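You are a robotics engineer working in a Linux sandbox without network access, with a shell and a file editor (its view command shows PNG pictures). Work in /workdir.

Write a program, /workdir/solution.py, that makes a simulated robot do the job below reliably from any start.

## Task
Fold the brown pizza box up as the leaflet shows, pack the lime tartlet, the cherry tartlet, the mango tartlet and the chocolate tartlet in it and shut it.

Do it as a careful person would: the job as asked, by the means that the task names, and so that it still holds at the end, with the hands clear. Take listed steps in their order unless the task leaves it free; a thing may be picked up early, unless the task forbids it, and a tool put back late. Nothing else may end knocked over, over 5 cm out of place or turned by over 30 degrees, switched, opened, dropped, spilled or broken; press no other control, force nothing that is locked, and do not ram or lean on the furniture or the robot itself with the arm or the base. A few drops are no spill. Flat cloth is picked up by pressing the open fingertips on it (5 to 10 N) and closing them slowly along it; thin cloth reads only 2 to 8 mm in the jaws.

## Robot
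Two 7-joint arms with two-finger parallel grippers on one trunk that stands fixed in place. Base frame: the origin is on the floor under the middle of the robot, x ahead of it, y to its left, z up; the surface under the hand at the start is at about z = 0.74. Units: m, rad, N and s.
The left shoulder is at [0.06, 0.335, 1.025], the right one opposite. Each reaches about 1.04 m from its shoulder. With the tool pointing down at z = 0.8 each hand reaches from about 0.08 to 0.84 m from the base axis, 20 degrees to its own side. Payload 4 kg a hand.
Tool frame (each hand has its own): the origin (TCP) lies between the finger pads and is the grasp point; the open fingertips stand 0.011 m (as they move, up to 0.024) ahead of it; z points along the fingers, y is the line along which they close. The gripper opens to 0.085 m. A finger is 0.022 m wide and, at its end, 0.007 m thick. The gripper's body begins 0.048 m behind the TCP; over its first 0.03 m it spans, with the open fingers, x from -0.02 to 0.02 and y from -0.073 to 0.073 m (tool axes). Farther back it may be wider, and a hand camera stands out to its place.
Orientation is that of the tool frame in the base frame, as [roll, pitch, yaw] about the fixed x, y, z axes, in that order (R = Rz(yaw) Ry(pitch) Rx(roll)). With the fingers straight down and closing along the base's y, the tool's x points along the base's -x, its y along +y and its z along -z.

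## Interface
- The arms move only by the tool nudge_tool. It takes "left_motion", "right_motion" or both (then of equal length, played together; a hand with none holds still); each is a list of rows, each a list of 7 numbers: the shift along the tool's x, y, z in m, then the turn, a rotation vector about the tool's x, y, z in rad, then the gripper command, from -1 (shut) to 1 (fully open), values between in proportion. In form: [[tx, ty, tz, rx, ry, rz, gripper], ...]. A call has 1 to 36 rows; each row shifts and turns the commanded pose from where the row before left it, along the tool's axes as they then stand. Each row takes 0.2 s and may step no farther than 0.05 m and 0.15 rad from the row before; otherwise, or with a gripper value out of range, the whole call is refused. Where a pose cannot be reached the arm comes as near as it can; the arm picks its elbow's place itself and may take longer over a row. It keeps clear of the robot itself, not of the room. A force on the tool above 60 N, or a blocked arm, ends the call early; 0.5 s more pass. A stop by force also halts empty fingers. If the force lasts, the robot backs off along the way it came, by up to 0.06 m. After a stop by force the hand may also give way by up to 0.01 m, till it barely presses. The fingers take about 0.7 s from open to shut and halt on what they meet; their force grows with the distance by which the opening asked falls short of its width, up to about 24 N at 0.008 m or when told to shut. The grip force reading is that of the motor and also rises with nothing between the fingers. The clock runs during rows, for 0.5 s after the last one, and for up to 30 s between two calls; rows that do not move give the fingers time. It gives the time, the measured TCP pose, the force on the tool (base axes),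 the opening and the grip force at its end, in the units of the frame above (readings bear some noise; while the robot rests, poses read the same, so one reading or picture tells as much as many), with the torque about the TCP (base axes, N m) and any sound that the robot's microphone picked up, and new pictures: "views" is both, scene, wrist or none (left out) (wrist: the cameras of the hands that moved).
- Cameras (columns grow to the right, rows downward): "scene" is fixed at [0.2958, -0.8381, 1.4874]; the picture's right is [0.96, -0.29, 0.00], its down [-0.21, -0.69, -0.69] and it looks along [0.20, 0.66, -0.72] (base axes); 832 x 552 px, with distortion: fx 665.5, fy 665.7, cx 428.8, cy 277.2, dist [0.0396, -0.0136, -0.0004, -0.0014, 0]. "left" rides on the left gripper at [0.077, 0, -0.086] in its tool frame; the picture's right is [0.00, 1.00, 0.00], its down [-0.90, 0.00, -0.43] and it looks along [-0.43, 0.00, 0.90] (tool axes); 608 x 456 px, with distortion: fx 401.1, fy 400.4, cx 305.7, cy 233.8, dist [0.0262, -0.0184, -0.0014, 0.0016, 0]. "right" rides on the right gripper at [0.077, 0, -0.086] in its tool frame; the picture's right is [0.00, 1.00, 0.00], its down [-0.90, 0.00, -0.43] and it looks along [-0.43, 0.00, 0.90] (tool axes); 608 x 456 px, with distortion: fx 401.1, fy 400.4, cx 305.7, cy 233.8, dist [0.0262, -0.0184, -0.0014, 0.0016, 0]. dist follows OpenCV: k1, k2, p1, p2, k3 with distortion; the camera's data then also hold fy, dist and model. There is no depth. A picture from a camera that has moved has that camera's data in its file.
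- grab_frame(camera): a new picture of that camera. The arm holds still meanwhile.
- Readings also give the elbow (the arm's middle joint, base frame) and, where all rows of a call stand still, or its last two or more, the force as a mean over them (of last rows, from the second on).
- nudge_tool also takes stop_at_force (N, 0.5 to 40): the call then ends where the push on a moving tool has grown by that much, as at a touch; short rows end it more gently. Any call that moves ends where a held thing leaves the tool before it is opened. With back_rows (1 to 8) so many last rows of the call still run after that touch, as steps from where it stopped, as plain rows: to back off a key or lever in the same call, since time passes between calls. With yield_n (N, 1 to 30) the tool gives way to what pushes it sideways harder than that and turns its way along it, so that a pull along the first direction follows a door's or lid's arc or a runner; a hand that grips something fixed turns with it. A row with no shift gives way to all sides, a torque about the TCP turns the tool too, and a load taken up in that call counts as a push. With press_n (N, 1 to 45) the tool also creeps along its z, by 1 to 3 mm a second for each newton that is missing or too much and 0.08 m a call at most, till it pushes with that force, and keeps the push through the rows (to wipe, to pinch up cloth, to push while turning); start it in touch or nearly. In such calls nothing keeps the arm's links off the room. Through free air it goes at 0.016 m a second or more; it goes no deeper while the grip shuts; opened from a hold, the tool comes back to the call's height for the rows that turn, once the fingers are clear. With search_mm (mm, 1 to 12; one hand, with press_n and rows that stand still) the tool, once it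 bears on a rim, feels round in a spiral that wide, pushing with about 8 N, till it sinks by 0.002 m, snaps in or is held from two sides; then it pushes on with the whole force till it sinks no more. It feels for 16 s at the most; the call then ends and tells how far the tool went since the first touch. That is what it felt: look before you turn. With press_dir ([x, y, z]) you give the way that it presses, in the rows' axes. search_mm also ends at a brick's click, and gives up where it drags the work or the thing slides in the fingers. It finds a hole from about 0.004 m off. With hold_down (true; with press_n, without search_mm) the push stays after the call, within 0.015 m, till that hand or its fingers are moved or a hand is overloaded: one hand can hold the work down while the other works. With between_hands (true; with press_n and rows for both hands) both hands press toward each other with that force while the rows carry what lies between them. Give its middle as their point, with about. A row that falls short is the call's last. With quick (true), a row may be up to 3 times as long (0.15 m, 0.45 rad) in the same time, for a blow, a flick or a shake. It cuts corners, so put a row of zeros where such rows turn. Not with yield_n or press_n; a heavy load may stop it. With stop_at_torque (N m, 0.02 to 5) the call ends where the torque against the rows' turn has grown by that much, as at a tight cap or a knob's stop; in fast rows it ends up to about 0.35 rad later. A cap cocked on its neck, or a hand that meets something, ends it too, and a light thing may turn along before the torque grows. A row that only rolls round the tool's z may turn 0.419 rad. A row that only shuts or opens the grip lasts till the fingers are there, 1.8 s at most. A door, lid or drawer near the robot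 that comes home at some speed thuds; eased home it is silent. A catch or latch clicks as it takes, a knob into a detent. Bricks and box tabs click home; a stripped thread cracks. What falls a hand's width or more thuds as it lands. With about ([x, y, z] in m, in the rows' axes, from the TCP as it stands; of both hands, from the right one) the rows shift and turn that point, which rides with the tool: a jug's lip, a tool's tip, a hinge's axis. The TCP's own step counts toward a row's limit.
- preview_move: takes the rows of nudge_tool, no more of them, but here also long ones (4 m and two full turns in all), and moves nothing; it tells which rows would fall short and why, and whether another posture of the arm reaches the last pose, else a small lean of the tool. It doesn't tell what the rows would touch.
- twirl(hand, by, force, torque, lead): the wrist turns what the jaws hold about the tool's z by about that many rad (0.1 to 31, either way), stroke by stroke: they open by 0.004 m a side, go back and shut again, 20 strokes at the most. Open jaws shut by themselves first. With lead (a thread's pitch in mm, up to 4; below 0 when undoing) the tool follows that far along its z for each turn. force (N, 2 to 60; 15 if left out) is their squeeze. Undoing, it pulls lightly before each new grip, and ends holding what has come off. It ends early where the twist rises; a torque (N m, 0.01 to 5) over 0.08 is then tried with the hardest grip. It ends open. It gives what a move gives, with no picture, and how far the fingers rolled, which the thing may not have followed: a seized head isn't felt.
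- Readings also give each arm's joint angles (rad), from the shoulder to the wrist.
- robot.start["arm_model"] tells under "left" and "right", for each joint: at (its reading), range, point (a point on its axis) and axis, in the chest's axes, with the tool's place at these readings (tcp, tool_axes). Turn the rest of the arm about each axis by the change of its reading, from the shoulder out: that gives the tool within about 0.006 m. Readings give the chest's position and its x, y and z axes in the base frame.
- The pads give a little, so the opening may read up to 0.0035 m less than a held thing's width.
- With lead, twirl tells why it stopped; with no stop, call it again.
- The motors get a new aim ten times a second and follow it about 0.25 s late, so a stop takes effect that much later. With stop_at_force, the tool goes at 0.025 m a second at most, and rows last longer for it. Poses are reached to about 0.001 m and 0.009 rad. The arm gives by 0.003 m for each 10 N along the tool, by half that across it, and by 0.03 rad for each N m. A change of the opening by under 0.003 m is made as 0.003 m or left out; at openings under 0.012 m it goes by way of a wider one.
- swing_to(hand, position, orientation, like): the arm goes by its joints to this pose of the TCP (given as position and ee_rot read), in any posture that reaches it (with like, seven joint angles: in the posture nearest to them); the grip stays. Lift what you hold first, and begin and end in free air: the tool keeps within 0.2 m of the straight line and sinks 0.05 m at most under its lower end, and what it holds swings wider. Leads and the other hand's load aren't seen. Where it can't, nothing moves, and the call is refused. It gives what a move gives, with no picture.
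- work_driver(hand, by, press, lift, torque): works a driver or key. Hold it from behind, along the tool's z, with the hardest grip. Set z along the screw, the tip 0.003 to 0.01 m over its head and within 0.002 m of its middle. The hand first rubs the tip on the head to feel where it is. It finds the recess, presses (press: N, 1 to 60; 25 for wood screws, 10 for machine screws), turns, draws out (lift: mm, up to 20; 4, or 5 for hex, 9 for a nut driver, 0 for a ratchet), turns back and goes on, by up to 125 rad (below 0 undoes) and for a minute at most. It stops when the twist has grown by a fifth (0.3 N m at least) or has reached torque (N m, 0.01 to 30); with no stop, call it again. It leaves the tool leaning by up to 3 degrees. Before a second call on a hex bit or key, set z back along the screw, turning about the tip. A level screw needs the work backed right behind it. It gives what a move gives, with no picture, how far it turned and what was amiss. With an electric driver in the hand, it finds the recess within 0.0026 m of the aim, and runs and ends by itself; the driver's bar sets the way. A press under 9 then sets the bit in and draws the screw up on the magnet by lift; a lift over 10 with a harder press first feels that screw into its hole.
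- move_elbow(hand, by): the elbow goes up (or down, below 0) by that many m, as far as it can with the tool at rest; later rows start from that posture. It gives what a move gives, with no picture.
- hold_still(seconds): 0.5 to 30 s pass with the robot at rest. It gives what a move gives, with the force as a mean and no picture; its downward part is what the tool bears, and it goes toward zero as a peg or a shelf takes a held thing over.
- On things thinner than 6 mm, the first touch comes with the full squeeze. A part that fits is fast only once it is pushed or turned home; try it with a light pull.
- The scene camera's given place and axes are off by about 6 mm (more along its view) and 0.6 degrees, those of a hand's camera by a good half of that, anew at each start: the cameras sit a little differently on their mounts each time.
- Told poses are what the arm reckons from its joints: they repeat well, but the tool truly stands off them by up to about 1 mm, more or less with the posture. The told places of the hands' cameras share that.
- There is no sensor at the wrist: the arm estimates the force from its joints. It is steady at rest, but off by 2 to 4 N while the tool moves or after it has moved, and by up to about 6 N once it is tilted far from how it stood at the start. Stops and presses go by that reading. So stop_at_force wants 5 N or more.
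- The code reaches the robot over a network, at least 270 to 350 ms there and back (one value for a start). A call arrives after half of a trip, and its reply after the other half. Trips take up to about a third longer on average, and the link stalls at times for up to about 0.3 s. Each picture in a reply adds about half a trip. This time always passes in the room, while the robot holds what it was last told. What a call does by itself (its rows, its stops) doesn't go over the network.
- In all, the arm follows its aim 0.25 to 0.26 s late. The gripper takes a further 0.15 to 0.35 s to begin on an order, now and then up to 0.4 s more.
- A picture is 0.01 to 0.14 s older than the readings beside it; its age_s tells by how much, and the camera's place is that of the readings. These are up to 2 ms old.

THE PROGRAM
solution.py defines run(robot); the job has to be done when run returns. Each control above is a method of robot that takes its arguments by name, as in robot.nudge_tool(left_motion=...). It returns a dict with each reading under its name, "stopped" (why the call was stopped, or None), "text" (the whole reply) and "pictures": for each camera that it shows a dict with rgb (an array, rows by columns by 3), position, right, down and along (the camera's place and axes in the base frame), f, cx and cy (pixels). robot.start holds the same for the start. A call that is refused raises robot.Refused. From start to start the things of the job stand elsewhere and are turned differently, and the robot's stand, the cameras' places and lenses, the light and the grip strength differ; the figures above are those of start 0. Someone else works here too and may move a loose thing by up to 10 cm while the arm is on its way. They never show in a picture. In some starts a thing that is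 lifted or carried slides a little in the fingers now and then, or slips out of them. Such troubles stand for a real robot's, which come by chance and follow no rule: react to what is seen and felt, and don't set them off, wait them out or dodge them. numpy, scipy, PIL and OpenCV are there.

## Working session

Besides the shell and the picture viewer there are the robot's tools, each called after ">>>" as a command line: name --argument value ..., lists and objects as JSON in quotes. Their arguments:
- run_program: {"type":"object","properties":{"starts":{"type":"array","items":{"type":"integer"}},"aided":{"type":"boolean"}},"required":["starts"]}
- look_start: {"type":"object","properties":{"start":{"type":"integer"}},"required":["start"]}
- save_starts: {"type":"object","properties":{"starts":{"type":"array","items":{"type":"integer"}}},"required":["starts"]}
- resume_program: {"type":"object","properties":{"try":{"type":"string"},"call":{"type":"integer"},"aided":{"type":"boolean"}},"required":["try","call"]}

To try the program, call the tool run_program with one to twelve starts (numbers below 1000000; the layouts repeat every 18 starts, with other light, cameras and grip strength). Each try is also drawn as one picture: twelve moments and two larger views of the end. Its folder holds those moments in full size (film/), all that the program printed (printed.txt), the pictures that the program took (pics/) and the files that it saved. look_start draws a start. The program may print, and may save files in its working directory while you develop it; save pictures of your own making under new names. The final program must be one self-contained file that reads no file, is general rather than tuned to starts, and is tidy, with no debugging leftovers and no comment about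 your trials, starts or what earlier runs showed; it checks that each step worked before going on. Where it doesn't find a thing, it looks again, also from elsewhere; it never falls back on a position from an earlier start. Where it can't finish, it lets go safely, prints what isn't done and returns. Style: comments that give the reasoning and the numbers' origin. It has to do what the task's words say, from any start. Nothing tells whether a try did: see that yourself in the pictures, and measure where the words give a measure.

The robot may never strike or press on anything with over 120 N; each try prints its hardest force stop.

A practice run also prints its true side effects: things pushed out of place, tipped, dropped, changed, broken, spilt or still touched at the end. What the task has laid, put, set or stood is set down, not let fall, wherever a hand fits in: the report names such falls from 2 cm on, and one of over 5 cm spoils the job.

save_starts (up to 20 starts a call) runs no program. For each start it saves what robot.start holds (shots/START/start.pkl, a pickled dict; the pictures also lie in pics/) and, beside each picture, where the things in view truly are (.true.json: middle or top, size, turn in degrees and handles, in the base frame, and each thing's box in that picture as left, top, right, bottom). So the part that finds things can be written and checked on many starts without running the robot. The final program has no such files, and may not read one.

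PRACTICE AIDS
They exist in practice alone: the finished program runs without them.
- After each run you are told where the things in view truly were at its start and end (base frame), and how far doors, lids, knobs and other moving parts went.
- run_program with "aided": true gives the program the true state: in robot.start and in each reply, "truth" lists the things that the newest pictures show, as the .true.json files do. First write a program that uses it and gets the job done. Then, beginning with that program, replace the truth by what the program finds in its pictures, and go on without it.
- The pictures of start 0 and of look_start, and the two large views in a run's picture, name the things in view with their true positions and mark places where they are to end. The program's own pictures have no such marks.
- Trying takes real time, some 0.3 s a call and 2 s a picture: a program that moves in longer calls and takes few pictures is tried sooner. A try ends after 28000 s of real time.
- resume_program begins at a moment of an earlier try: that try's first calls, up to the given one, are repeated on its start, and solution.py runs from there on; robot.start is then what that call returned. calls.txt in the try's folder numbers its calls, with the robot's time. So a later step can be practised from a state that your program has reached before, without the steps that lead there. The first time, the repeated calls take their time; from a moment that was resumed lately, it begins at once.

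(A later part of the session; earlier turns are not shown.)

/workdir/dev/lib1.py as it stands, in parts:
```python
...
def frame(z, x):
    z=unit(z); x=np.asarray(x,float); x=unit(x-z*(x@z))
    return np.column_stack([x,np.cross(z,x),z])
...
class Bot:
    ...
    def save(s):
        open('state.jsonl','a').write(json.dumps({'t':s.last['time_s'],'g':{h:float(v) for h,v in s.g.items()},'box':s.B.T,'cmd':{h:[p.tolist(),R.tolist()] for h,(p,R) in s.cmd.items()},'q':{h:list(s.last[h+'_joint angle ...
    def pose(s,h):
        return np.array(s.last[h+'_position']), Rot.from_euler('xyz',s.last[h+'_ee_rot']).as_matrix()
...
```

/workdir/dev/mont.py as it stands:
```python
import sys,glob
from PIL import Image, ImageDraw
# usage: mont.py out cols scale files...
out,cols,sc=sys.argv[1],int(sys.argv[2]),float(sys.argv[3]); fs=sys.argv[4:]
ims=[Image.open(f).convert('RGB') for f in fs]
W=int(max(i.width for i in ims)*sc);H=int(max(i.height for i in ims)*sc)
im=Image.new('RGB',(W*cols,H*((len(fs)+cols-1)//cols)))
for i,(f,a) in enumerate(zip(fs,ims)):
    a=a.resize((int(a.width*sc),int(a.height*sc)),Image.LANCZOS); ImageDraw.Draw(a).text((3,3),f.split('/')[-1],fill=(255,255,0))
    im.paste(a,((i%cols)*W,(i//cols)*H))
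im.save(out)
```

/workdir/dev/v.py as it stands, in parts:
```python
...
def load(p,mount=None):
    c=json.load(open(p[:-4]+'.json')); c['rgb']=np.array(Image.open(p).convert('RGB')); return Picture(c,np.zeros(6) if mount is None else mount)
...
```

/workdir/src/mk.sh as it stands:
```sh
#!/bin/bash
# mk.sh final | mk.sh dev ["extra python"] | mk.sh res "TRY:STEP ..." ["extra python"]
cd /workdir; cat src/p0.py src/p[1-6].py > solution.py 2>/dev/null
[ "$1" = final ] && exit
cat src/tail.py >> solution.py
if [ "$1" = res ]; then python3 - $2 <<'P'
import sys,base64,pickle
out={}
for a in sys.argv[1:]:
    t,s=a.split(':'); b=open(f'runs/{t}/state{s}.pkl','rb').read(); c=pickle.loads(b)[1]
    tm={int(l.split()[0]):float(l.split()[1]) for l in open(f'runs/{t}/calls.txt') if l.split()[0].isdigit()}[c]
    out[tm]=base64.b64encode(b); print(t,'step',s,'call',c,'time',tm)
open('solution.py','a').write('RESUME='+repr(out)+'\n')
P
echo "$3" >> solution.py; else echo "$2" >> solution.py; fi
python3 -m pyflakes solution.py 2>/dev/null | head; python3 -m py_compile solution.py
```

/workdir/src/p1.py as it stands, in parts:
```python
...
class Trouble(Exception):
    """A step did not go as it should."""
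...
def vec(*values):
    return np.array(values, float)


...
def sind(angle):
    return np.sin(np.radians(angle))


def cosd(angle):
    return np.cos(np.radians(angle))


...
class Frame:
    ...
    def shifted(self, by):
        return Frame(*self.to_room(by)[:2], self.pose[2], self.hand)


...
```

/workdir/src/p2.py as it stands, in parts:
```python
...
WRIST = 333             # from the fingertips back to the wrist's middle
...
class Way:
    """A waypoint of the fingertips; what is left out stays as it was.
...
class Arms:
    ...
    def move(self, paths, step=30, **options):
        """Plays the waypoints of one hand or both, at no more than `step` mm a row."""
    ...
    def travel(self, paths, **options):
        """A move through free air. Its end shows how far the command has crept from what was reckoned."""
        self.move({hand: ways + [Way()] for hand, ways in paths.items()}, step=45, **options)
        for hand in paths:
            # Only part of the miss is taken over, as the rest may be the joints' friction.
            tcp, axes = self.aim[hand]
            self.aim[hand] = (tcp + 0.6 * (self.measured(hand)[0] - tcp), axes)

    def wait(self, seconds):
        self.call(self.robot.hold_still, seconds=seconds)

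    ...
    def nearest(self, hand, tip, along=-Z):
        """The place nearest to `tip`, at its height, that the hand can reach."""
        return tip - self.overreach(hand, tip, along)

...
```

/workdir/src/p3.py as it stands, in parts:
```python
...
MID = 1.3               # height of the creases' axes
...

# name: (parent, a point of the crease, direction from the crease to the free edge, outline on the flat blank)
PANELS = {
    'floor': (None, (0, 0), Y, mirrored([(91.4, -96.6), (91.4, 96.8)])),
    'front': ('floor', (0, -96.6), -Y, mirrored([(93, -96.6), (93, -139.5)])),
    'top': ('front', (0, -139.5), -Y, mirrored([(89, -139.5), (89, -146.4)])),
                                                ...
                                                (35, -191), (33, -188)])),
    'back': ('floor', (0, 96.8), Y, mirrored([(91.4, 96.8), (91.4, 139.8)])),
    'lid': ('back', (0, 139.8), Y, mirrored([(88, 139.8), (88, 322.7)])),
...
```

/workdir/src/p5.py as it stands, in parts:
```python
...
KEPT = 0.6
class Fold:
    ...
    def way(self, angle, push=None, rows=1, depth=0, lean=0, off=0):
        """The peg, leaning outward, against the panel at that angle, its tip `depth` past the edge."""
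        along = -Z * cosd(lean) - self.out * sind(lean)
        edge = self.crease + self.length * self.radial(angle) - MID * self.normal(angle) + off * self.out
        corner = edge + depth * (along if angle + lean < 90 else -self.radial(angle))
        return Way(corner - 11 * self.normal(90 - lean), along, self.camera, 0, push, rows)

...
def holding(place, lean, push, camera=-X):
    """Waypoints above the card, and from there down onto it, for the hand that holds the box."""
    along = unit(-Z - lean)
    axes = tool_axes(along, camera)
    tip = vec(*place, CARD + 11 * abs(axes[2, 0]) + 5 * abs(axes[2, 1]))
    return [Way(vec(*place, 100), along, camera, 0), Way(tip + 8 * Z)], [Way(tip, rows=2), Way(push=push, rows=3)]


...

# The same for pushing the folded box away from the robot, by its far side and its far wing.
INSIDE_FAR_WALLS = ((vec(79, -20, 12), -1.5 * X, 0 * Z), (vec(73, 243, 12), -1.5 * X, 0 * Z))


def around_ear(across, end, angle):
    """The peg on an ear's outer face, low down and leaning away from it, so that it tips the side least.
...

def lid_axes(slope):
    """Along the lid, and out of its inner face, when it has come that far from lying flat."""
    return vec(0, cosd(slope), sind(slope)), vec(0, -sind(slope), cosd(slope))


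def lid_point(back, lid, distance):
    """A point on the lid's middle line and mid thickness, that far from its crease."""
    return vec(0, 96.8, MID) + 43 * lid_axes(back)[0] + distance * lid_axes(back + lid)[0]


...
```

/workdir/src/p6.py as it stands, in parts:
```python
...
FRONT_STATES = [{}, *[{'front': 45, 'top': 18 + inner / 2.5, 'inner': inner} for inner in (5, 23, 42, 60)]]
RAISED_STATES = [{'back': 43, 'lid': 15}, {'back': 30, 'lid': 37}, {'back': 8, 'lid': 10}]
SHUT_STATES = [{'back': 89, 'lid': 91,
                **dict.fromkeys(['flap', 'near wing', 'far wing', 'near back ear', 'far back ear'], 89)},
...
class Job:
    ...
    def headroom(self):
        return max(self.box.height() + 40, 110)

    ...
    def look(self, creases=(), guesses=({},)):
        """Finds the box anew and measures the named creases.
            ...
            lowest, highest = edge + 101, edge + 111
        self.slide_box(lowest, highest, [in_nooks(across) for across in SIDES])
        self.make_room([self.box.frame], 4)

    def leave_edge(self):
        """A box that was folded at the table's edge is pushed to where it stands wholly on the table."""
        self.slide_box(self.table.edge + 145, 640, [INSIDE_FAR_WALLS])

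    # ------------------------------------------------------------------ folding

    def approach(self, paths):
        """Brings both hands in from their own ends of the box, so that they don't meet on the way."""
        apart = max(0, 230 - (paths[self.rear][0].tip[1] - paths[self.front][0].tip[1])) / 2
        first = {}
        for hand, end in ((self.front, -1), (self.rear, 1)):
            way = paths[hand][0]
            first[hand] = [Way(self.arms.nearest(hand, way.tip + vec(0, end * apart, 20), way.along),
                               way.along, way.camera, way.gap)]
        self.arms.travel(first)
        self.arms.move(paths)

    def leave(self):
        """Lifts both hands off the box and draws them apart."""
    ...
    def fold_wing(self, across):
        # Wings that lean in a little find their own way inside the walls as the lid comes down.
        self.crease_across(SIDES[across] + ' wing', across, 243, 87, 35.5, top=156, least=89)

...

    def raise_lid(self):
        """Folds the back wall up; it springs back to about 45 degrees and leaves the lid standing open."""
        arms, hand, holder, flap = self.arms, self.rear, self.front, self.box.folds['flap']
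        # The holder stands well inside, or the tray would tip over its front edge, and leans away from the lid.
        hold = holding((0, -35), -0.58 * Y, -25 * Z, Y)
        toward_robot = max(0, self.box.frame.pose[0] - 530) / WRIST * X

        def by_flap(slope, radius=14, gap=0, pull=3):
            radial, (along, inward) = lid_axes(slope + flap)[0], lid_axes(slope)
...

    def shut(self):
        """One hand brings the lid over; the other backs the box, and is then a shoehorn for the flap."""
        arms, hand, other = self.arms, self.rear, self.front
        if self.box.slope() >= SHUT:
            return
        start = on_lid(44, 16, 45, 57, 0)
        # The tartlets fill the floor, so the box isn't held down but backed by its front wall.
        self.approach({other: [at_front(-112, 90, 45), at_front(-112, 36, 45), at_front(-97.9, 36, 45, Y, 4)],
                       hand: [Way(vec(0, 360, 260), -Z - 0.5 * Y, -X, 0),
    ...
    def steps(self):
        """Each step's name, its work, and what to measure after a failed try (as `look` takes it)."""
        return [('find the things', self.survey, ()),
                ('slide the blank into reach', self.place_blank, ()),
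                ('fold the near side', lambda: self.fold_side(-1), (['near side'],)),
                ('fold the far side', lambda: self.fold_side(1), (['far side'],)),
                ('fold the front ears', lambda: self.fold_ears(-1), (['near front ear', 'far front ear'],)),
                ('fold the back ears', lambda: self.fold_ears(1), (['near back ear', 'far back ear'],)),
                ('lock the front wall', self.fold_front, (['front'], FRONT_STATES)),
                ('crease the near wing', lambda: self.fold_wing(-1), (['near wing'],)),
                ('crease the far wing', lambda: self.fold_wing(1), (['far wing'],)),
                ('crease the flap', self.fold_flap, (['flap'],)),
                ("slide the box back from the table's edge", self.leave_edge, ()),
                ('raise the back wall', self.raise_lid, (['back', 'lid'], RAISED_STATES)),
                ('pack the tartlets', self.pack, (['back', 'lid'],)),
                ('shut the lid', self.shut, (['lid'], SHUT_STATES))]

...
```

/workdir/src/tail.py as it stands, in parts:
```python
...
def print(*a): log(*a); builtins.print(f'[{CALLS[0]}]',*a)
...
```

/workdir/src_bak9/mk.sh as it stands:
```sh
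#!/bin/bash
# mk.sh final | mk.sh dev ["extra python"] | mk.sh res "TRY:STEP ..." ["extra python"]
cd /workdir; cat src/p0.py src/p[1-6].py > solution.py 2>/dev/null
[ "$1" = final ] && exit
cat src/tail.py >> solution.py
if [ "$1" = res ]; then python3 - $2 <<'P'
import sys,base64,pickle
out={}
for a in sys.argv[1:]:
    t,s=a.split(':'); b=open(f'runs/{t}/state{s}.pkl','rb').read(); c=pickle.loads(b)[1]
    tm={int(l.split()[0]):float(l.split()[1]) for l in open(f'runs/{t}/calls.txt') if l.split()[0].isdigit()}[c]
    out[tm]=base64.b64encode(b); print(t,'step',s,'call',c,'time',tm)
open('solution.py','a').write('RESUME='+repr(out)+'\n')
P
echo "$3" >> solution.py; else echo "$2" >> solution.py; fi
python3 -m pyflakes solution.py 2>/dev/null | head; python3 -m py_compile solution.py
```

View /workdir/runs/085_start50/film.png

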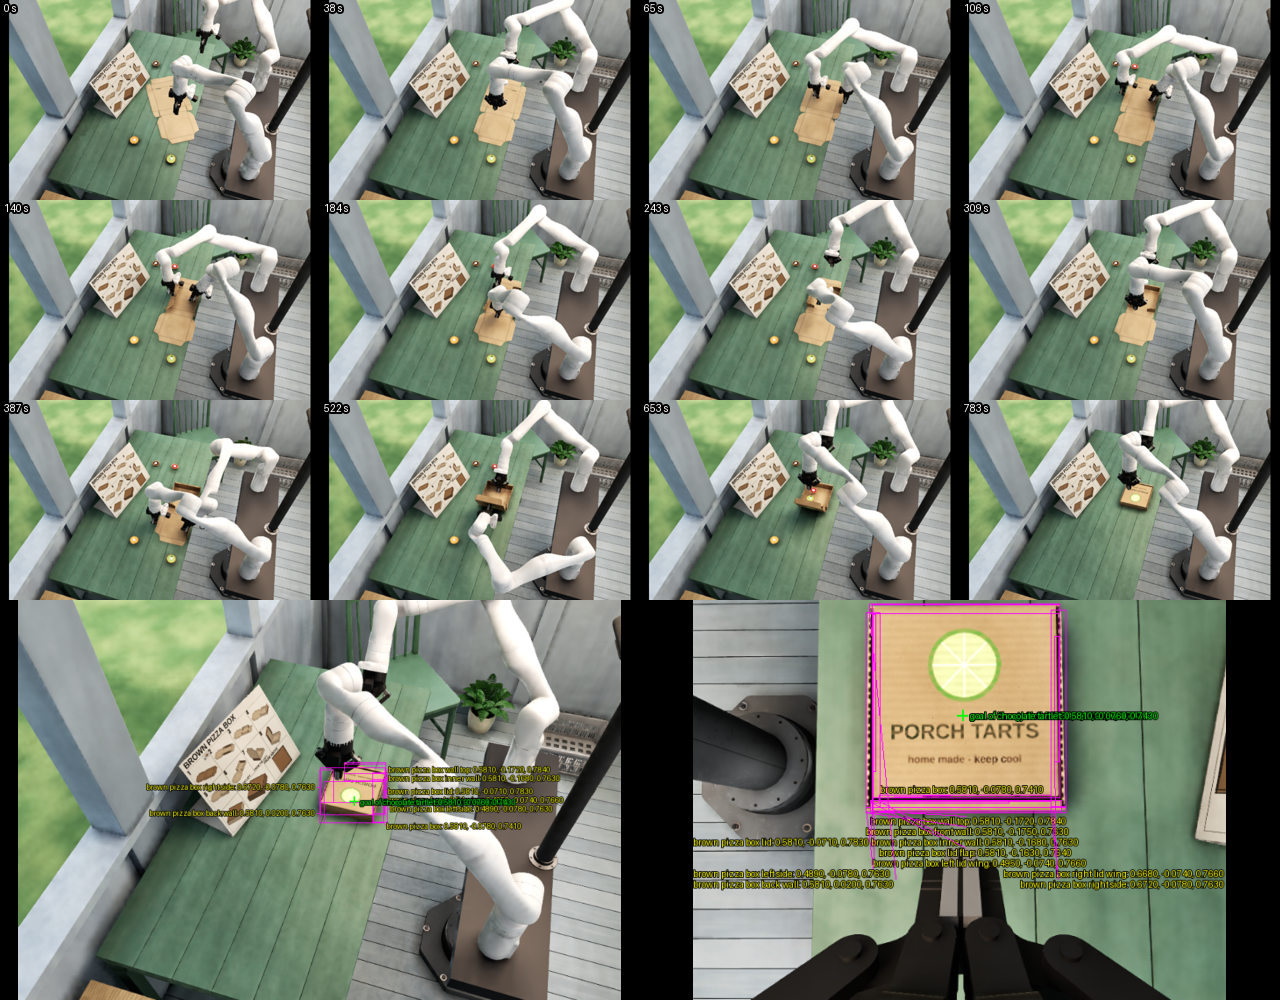

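```bash
cd /workdir; ls dev pics | head -120; ls runs
```

```text
dev:
arms.py
b.sh
cal.py
cam.py
e1.py
e10.py
e11.py
e12.py
e13.py
e14.py
e15.py
e16.py
e17.py
e18.py
e19.py
e2.py
e20.py
e21.py
e22.py
e23.py
e24.py
e25.py
e26.py
e27.py
e28.py
e29.py
e3.py
e30.py
e31.py
e4.py
e5.py
e6.py
e7.py
e8.py
e9.py
f1.py
f2.py
fitc.py
fitc2.py
kin.py
lab.py
lay.py
lib0.py
lib1.py
mont.py
pk.sh
t10.py
t11.py
t12.py
t13.py
t14.py
t3.py
t4.py
t5.py
t6.py
t7.py
t8.py
t9.py
tips.py
tt.py
v.py
x1.py

pics:
002_start11
003_start1
004_start1
005_start1
006_start1
007_start1
008_start1
009_start1
010_start1
011_start6
012_start6
013_start6
014_start1
015_start1
016_start1
017_start1
018_start1
019_start1
020_start1
021_start1
022_start1
023_start1
024_start1
025_start6
026_start1
027_start1
028_start1
029_start1
030_start1
031_start1
032_start1
033_start1
034_start1
035_start1
036_start1
037_start1
038_start1
039_start1
040_start1
041_start1
042_start1
043_start1
044_start1
045_start1
046_start1
047_start1
048_start1
049_start1
050_start1
051_start1
052_start1
053_start1
054_start1
055_start1
056_start1
057_start1
058_start1
059_start1
060_start14
061_start0
061_start15
061_start16
061_start3
061_start4
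061_start5
062_start7
063_start1
064_start0
064_start1
064_start15
064_start5
065_start5
066_start15
067_start1
067_start11
067_start3
067_start4
068_start1
068_start11
068_start13
068_start7
069_start1
069_start11
069_start13
069_start7
070_start1
070_start11
070_start13
070_start7
071_start0
071_start1
071_start11
071_start3
072_start20
072_start22
072_start23
072_start24
072_start26
072_start27
072_start28
072_start30
075_start31
075_start32
075_start33
075_start34
075_start35
075_start45
075_start46
075_start48
076_start46
077_start32
078_start32
079_start46
080_start46
081_start32
082_start32
083_start32
084_start32
085_start36
085_start37
085_start38
085_start39
085_start41
085_start43
085_start50
085_start64
```

```bash
cd /workdir; ls /tmp/*.png 2>/dev/null | head -50; python3 - <<'P'
from PIL import Image
import glob,json
for s in (5,14,10,3,6,7,8,9):
    for f in glob.glob(f'shots/{s}/pics/*scene*.true.json'):
        t=json.load(open(f)); t=t if isinstance(t,list) else t.get('things',t)
        for x in t:
            if 'leaflet' in x['name']: print(f,x)
P
```

```text
/tmp/a.png
/tmp/a100.png
/tmp/a103.png
/tmp/a105.png
/tmp/a107.png
/tmp/a128.png
/tmp/a139.png
/tmp/b.png
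/tmp/c.png
/tmp/m.png
/tmp/m0.png
/tmp/m1.png
/tmp/m2.png
/tmp/med.png
/tmp/med2.png
```

```bash
cd /workdir; python3 - <<'P'
from PIL import Image
import glob,json
best=[]
for f in glob.glob('shots/*/pics/*.true.json'):
    t=json.load(open(f)); t=t if isinstance(t,list) else t.get('things',t)
    for x in t:
        if 'leaflet' in x['name']:
            b=x.get('box'); best.append(((b[2]-b[0])*(b[3]-b[1]),f,b))
best.sort(reverse=True); print(best[:8])
P
ls runs/002_start11/pics runs/003_start1/pics 2>/dev/null | head -30; find . -iname "*leaf*" | head
```

```text
[]
runs/002_start11/pics:
000_left.json
000_left.png
000_right.json
000_right.png
000_scene.json
000_scene.png

runs/003_start1/pics:
000_left.json
000_left.png
000_right.json
000_right.png
000_scene.json
000_scene.png
001_left.json
001_left.png
001_right.json
001_right.png
001_scene.json
001_scene.png
002_left.json
002_left.png
003_left.json
003_left.png
004_left.json
004_left.png
006_left.json
006_left.png
007_left.json
```

```bash
cd /workdir; python3 dev/mont.py /tmp/m.png 6 0.33 $(ls runs/003_start1/pics/00*.png | head -12) $(ls shots/{3,5,7,9,10,14}/pics/*scene.png); ls runs/003_start1/pics/00*.png | head -12
```

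```text
runs/003_start1/pics/000_left.png
runs/003_start1/pics/000_right.png
runs/003_start1/pics/000_scene.png
runs/003_start1/pics/001_left.png
runs/003_start1/pics/001_right.png
runs/003_start1/pics/001_scene.png
runs/003_start1/pics/002_left.png
runs/003_start1/pics/003_left.png
runs/003_start1/pics/004_left.png
runs/003_start1/pics/006_left.png
runs/003_start1/pics/007_left.png
runs/003_start1/pics/009_left.png
```

View /tmp/m.png

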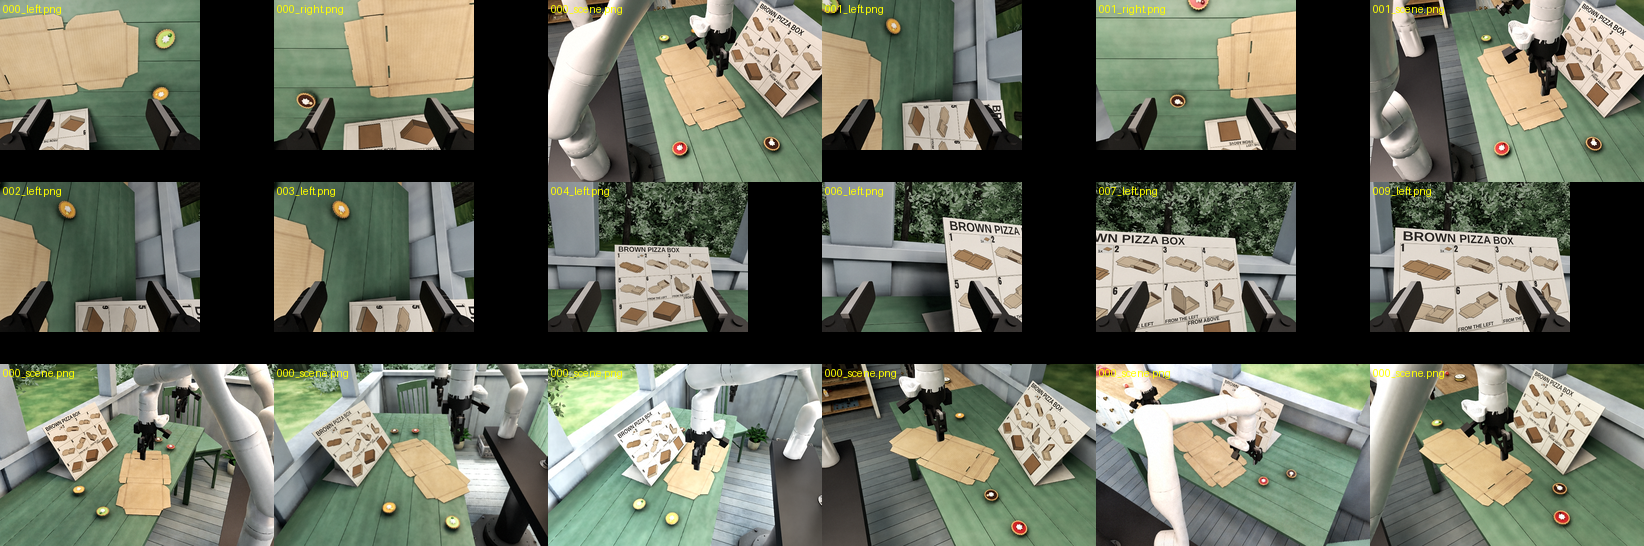

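```bash
cd /workdir; python3 - <<'P'
from PIL import Image
a=Image.open('runs/003_start1/pics/007_left.png').crop((0,150,480,456)).resize((1440,918),Image.LANCZOS)
b=Image.open('runs/003_start1/pics/004_left.png').crop((190,180,520,456)).resize((1098,918),Image.LANCZOS)
m=Image.new('RGB',(2538,918)); m.paste(a,(0,0)); m.paste(b,(1440,0)); m.resize((1900,687),Image.LANCZOS).save('/tmp/m.png')
P
```

```text
(no output)
```

View /tmp/m.png

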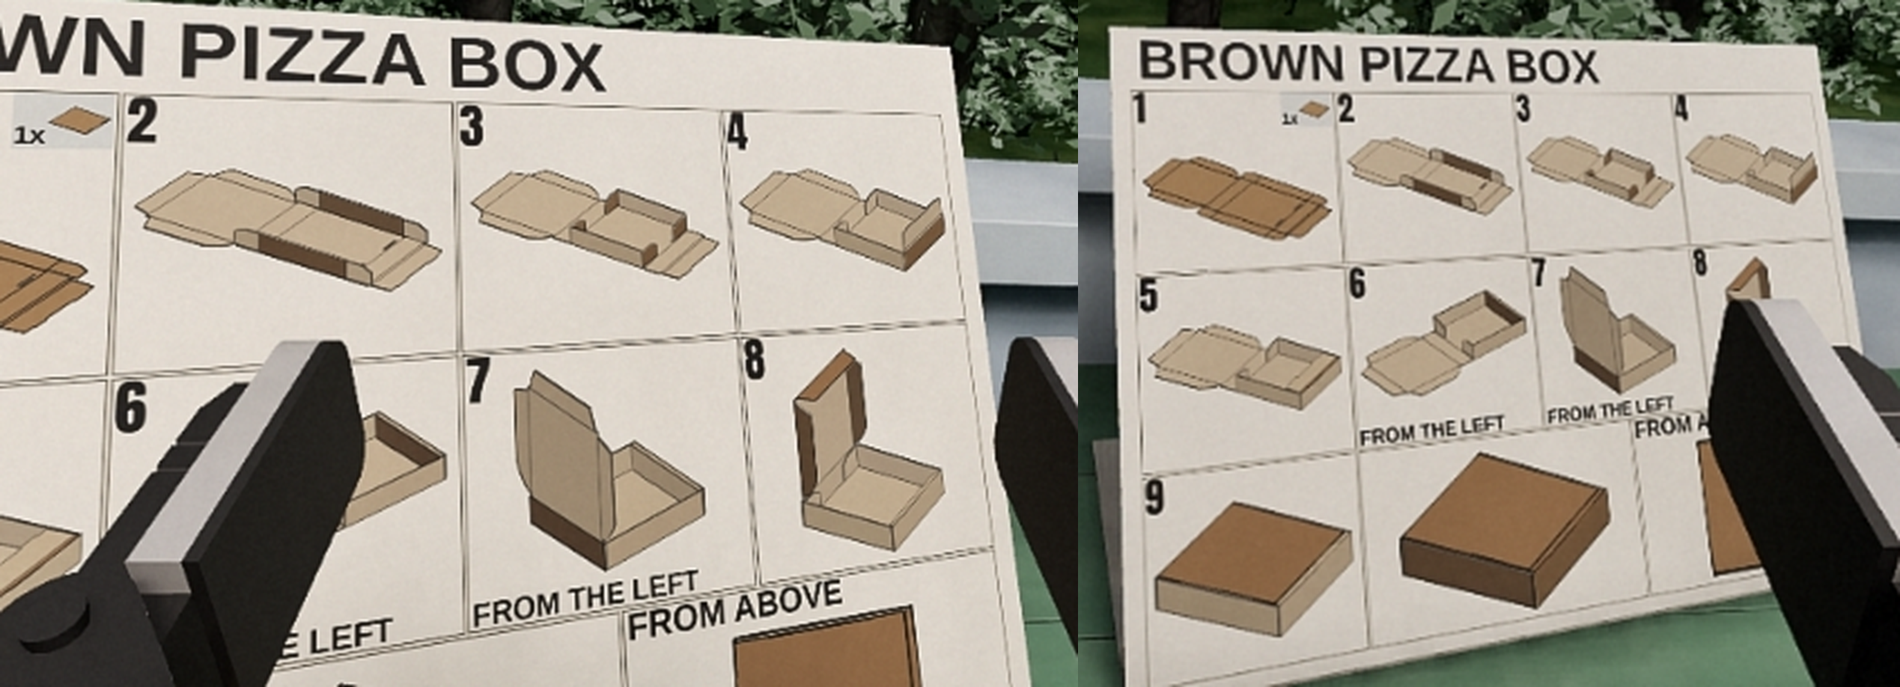

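```bash
cd /workdir; cp -r src src_bak10
python3 - <<'P'
import re
def sub(f,a,b):
    s=open(f).read(); assert s.count(a)==1,(f,a,s.count(a)); open(f,'w').write(s.replace(a,b))
sub('src/p3.py',"""# name: (parent, a point of the crease, direction from the crease to the free edge, outline on the flat blank)
PANELS = {
    'floor': (None, (0, 0), Y,""","""# name: (parent, a point of the crease, direction from the crease to the free edge, outline on the flat blank)
# The box can rock on the crease between the floor and the back wall, so both their angles count from the table.
PANELS = {
    'floor': (None, (0, 96.8), -Y,""")
sub('src/p3.py',"'back': ('floor', (0, 96.8), Y,","'back': (None, (0, 96.8), Y,")
sub('src/p5.py','''# The same for pushing the folded box away from the robot, by its far side and its far wing.
INSIDE_FAR_WALLS = ((vec(79, -20, 12), -1.5 * X, 0 * Z), (vec(73, 243, 12), -1.5 * X, 0 * Z))


''','')
sub('src/p5.py','''def lid_axes(slope):''','''def on_tray(angle, push=0, off=0, rows=1):
    """The peg, leaning by 35 degrees, on the middle of the front wall of a tray that stands `angle` off the table.

    That is 23 mm above the floor's crease, so a push square to the wall folds that crease with little friction.
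    """
    out, up = vec(0, -cosd(angle), sind(angle)), vec(0, sind(angle), cosd(angle))
    tip = vec(0, 96.8, MID) + (193.4 + MID + 7 * abs(cosd(angle + 35)) + off) * out + 23 * up
    return Way(tip, vec(0, sind(35), -cosd(35)), -X, 0, -push * out, rows)


def lid_axes(slope):''')
s=open('src/p6.py').read()
a=s.index('    def leave_edge(self):'); b=s.index('    # ------------------------------------------------------------------ folding')
s=s[:a]+s[b:]
a=s.index('    def raise_lid(self):'); b=s.index('    def shut(self):')
s=s[:a]+'''    def fold_back(self):
        """Folds the back wall's crease by swinging the tray up, which leaves the lid flat on the table.

        The tray springs back to about 50 degrees. From 30 on the lid outweighs it, so the box stays lying on its lid.
        """
        arms, start = self.arms, self.box.folds['floor'] + self.box.folds['back']
        if self.box.folds['floor'] >= TIPPED:
            return
        hold, outside = holding((0, 120), 0.6 * Y, -30 * Z), on_tray(start, off=25)
        self.approach({self.rear: hold[0] + hold[1], self.front: [Way(outside.tip + 70 * Z, outside.along, -X, 0)]})
        arms.move({self.front: [outside, on_tray(start, off=4), on_tray(start, 9, rows=4)]
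                   + [on_tray(angle, 9) for angle in np.linspace(start, 89, 28)]})
        arms.wait(8)
        rest = KEPT * 89
        arms.move({self.front: [on_tray(angle, np.interp(angle, [rest, 89], [4, 9])) for angle in np.linspace(89, rest, 12)]
                   + [on_tray(rest, off=5, rows=3), on_tray(rest, off=40)]})
        self.box.folds.update(floor=rest, back=0)
        self.leave()
        self.look(['floor'], ROCKED_STATES)
        if self.box.folds['floor'] < TIPPED:
            raise Trouble('the back wall is not folded')

    def set_upright(self):
        """Rocks the box back onto its floor. It is held by its flap, so that the tray doesn't fall."""
        arms, hand = self.arms, self.rear
        tilt, flap, x = self.box.folds['floor'], self.box.folds['flap'], self.box.frame.pose[0]
        if tilt < 10:
            return
        # A box that was folded at the table's edge is moved in meanwhile: the tartlets have to pass it there.
        shift = max(0, self.table.edge + 150 - x)
        toward_robot = max(0, x + shift - 530) / WRIST * X

        def by_flap(slope, radius=14, gap=0):
            radial = lid_axes(slope + flap)[0]
            return Way(lid_point(slope, 0, 182.9) + radius * radial + shift * slope / tilt * X,
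                       toward_robot - radial, -X, gap)

        arms.travel({hand: [by_flap(0, 100, 26), by_flap(0, 45, 26)]})
        arms.move({hand: [by_flap(0, 14, 26), Way(gap=0, rows=6)]})
        try:
            arms.move({hand: [by_flap(slope) for slope in np.linspace(0, tilt, 22)]})
        finally:
            with suppress(Trouble):
                arms.move({hand: [Way(gap=26, rows=5)]})
        arms.move({hand: [by_flap(tilt, 55, 26)]})
        self.box.frame = self.box.frame.shifted(shift * X)
        self.look(['back', 'lid'], ROCKED_STATES)
        if self.box.folds['floor'] > 10:
            raise Trouble('the box does not stand on its floor')

'''+s[b:]
open('src/p6.py','w').write(s)
sub('src/p6.py',"""RAISED_STATES = [{'back': 43, 'lid': 15}, {'back': 30, 'lid': 37}, {'back': 8, 'lid': 10}]
""","""ROCKED_STATES = [{'floor': 51, 'back': 0}, {'floor': 0, 'back': 51}, {'floor': 0, 'back': 0}]
TIPPED = 42
""")
sub('src/p6.py',"""            first[hand] = [Way(self.arms.nearest(hand, way.tip + vec(0, end * apart, 20), way.along),
                               way.along, way.camera, way.gap)]""","""            tip = way.tip + vec(0, end * apart, max(20, self.headroom() - way.tip[2]))
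            first[hand] = [Way(self.arms.nearest(hand, tip, way.along), way.along, way.camera, way.gap)]""")
sub('src/p6.py',"""                ('crease the near wing', lambda: self.fold_wing(-1), (['near wing'],)),
                ('crease the far wing', lambda: self.fold_wing(1), (['far wing'],)),
                ('crease the flap', self.fold_flap, (['flap'],)),
                ("slide the box back from the table's edge", self.leave_edge, ()),
                ('raise the back wall', self.raise_lid, (['back', 'lid'], RAISED_STATES)),
""","""                ('fold the back wall', self.fold_back, (['floor', 'back'], ROCKED_STATES)),
                ('fold the near wing', lambda: self.fold_wing(-1), (['near wing'],)),
                ('fold the far wing', lambda: self.fold_wing(1), (['far wing'],)),
                ('fold the flap', self.fold_flap, (['flap'],)),
                ('set the box on its floor', self.set_upright, (['floor', 'back'], ROCKED_STATES)),
""")
P
src/mk.sh res "085_start37:7" "STOP=9; TRIES=1; trace('fold_back')"
```

```text
085_start37 step 7 call 78 time 293.0
```

>>> resume_program --try "085_start37" --call 78 --aided true

```text
start 37: the program ran to its end; ended at 346 s after 25 calls; force stops 0; side effects: none; picture: runs/086_start37/film.png
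truly, at the start (base frame, m): brown pizza box middle [0.507, -0.097, 0.741], turned 6.0 degrees; lime tartlet middle [0.431, 0.328, 0.755], turned 153.0 degrees; brown pizza box inside top [0.507, -0.095, 0.743], turned 6.0 degrees; cherry tartlet middle [0.34, -0.35, 0.755], turned 63.0 degrees; mango tartlet middle [0.617, 0.35, 0.755], turned -73.0 degrees; chocolate tartlet middle [0.653, -0.421, 0.755], turned 80.0 degrees; brown pizza box lid middle [0.483, 0.133, 0.741], turned to 0.0 degrees (shut 90.0, open 0.0); brown pizza box lid flap middle [0.472, 0.241, 0.741], turned to 0.0 degrees (shut 90.0, open 0.0); brown pizza box right lid wing middle [0.586, 0.147, 0.741], turned to 0.0 degrees (shut 90.0, open 0.0); brown pizza box left lid wing middle [0.38, 0.125, 0.741], turned to 0.0 degrees (shut 90.0, open 0.0); brown pizza box back wall middle [0.495, 0.021, 0.741], turned to -0.0 degrees (shut 90.0, open 0.0); brown pizza box right back ear middle [0.607, 0.032, 0.741], turned to 0.0 degrees (shut 90.0, open 0.0); brown pizza box left back ear middle [0.383, 0.008, 0.741], turned to 0.0 degrees (shut 90.0, open 0.0); brown pizza box inner wall middle [0.525, -0.264, 0.741], turned to 0.0 degrees (shut 90.0, open 0.0); brown pizza box wall top middle [0.522, -0.239, 0.741], turned to 0.0 degrees (shut 90.0, open 0.0); brown pizza box left front ear middle [0.407, -0.228, 0.741], turned to -0.0 degrees (shut 90.0, open 0.0)
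truly, at the end (base frame, m): brown pizza box middle [0.501, -0.081, 0.797], turned 2.0 degrees; lime tartlet middle [0.431, 0.328, 0.755], turned 153.0 degrees; brown pizza box inside top [0.501, -0.079, 0.797], turned 2.0 degrees; cherry tartlet middle [0.34, -0.35, 0.755], turned 63.0 degrees; mango tartlet middle [0.617, 0.35, 0.755], turned -73.0 degrees; chocolate tartlet middle [0.653, -0.421, 0.755], turned 80.0 degrees; brown pizza box wall top middle [0.503, -0.133, 0.886], turned to 91.0 degrees (shut 90.0, open 0.0); brown pizza box front wall middle [0.503, -0.148, 0.87], turned to 89.3 degrees (shut 90.0, open 0.0); brown pizza box inner wall middle [0.503, -0.142, 0.866], turned to 88.0 degrees (shut 90.0, open 0.0); brown pizza box left side middle [0.409, -0.071, 0.815], turned to 89.8 degrees (shut 90.0, open 0.0); brown pizza box right side middle [0.593, -0.066, 0.815], turned to 89.6 degrees (shut 90.0, open 0.0); brown pizza box left back ear middle [0.432, 0.008, 0.76], turned to 84.8 degrees (shut 90.0, open 0.0); brown pizza box right back ear middle [0.566, 0.011, 0.76], turned to 84.6 degrees (shut 90.0, open 0.0); brown pizza box back wall middle [0.499, 0.02, 0.742], turned to 35.6 degrees (shut 90.0, open 0.0); brown pizza box lid middle [0.496, 0.133, 0.742], turned to -0.8 degrees (shut 90.0, open 0.0); brown pizza box lid flap middle [0.493, 0.241, 0.742], turned to 0.0 degrees (shut 90.0, open 0.0)
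truly, parts that move: brown pizza box lid turns from 90 (shut) to 0 (open) degrees: 0 at the start, -0.8 to 0.4 on the way, -0.8 at the end; brown pizza box lid flap turns from 90 (shut) to 0 (open) degrees: 0 at the start, 0 to 0 on the way, 0 at the end; brown pizza box right lid wing turns from 90 (shut) to 0 (open) degrees: 0 at the start, 0 to 0 on the way, 0 at the end; brown pizza box left lid wing turns from 90 (shut) to 0 (open) degrees: 0 at the start, 0 to 0 on the way, 0 at the end; brown pizza box back wall turns from 90 (shut) to 0 (open) degrees: -0 at the start, -0.1 to 89.1 on the way, 35.6 at the end; brown pizza box right back ear turns from 90 (shut) to 0 (open) degrees: 0 at the start, -27.9 to 145.7 on the way, 84.6 at the end; brown pizza box left back ear turns from 90 (shut) to 0 (open) degrees: 0 at the start, -27.9 to 146.5 on the way, 84.8 at the end; brown pizza box inner wall turns from 90 (shut) to 0 (open) degrees: 0 at the start, 0 to 105.7 on the way, 88 at the end
[103]   trouble: the box does not look as it should
[103] FAILED 7 fold the back wall
```

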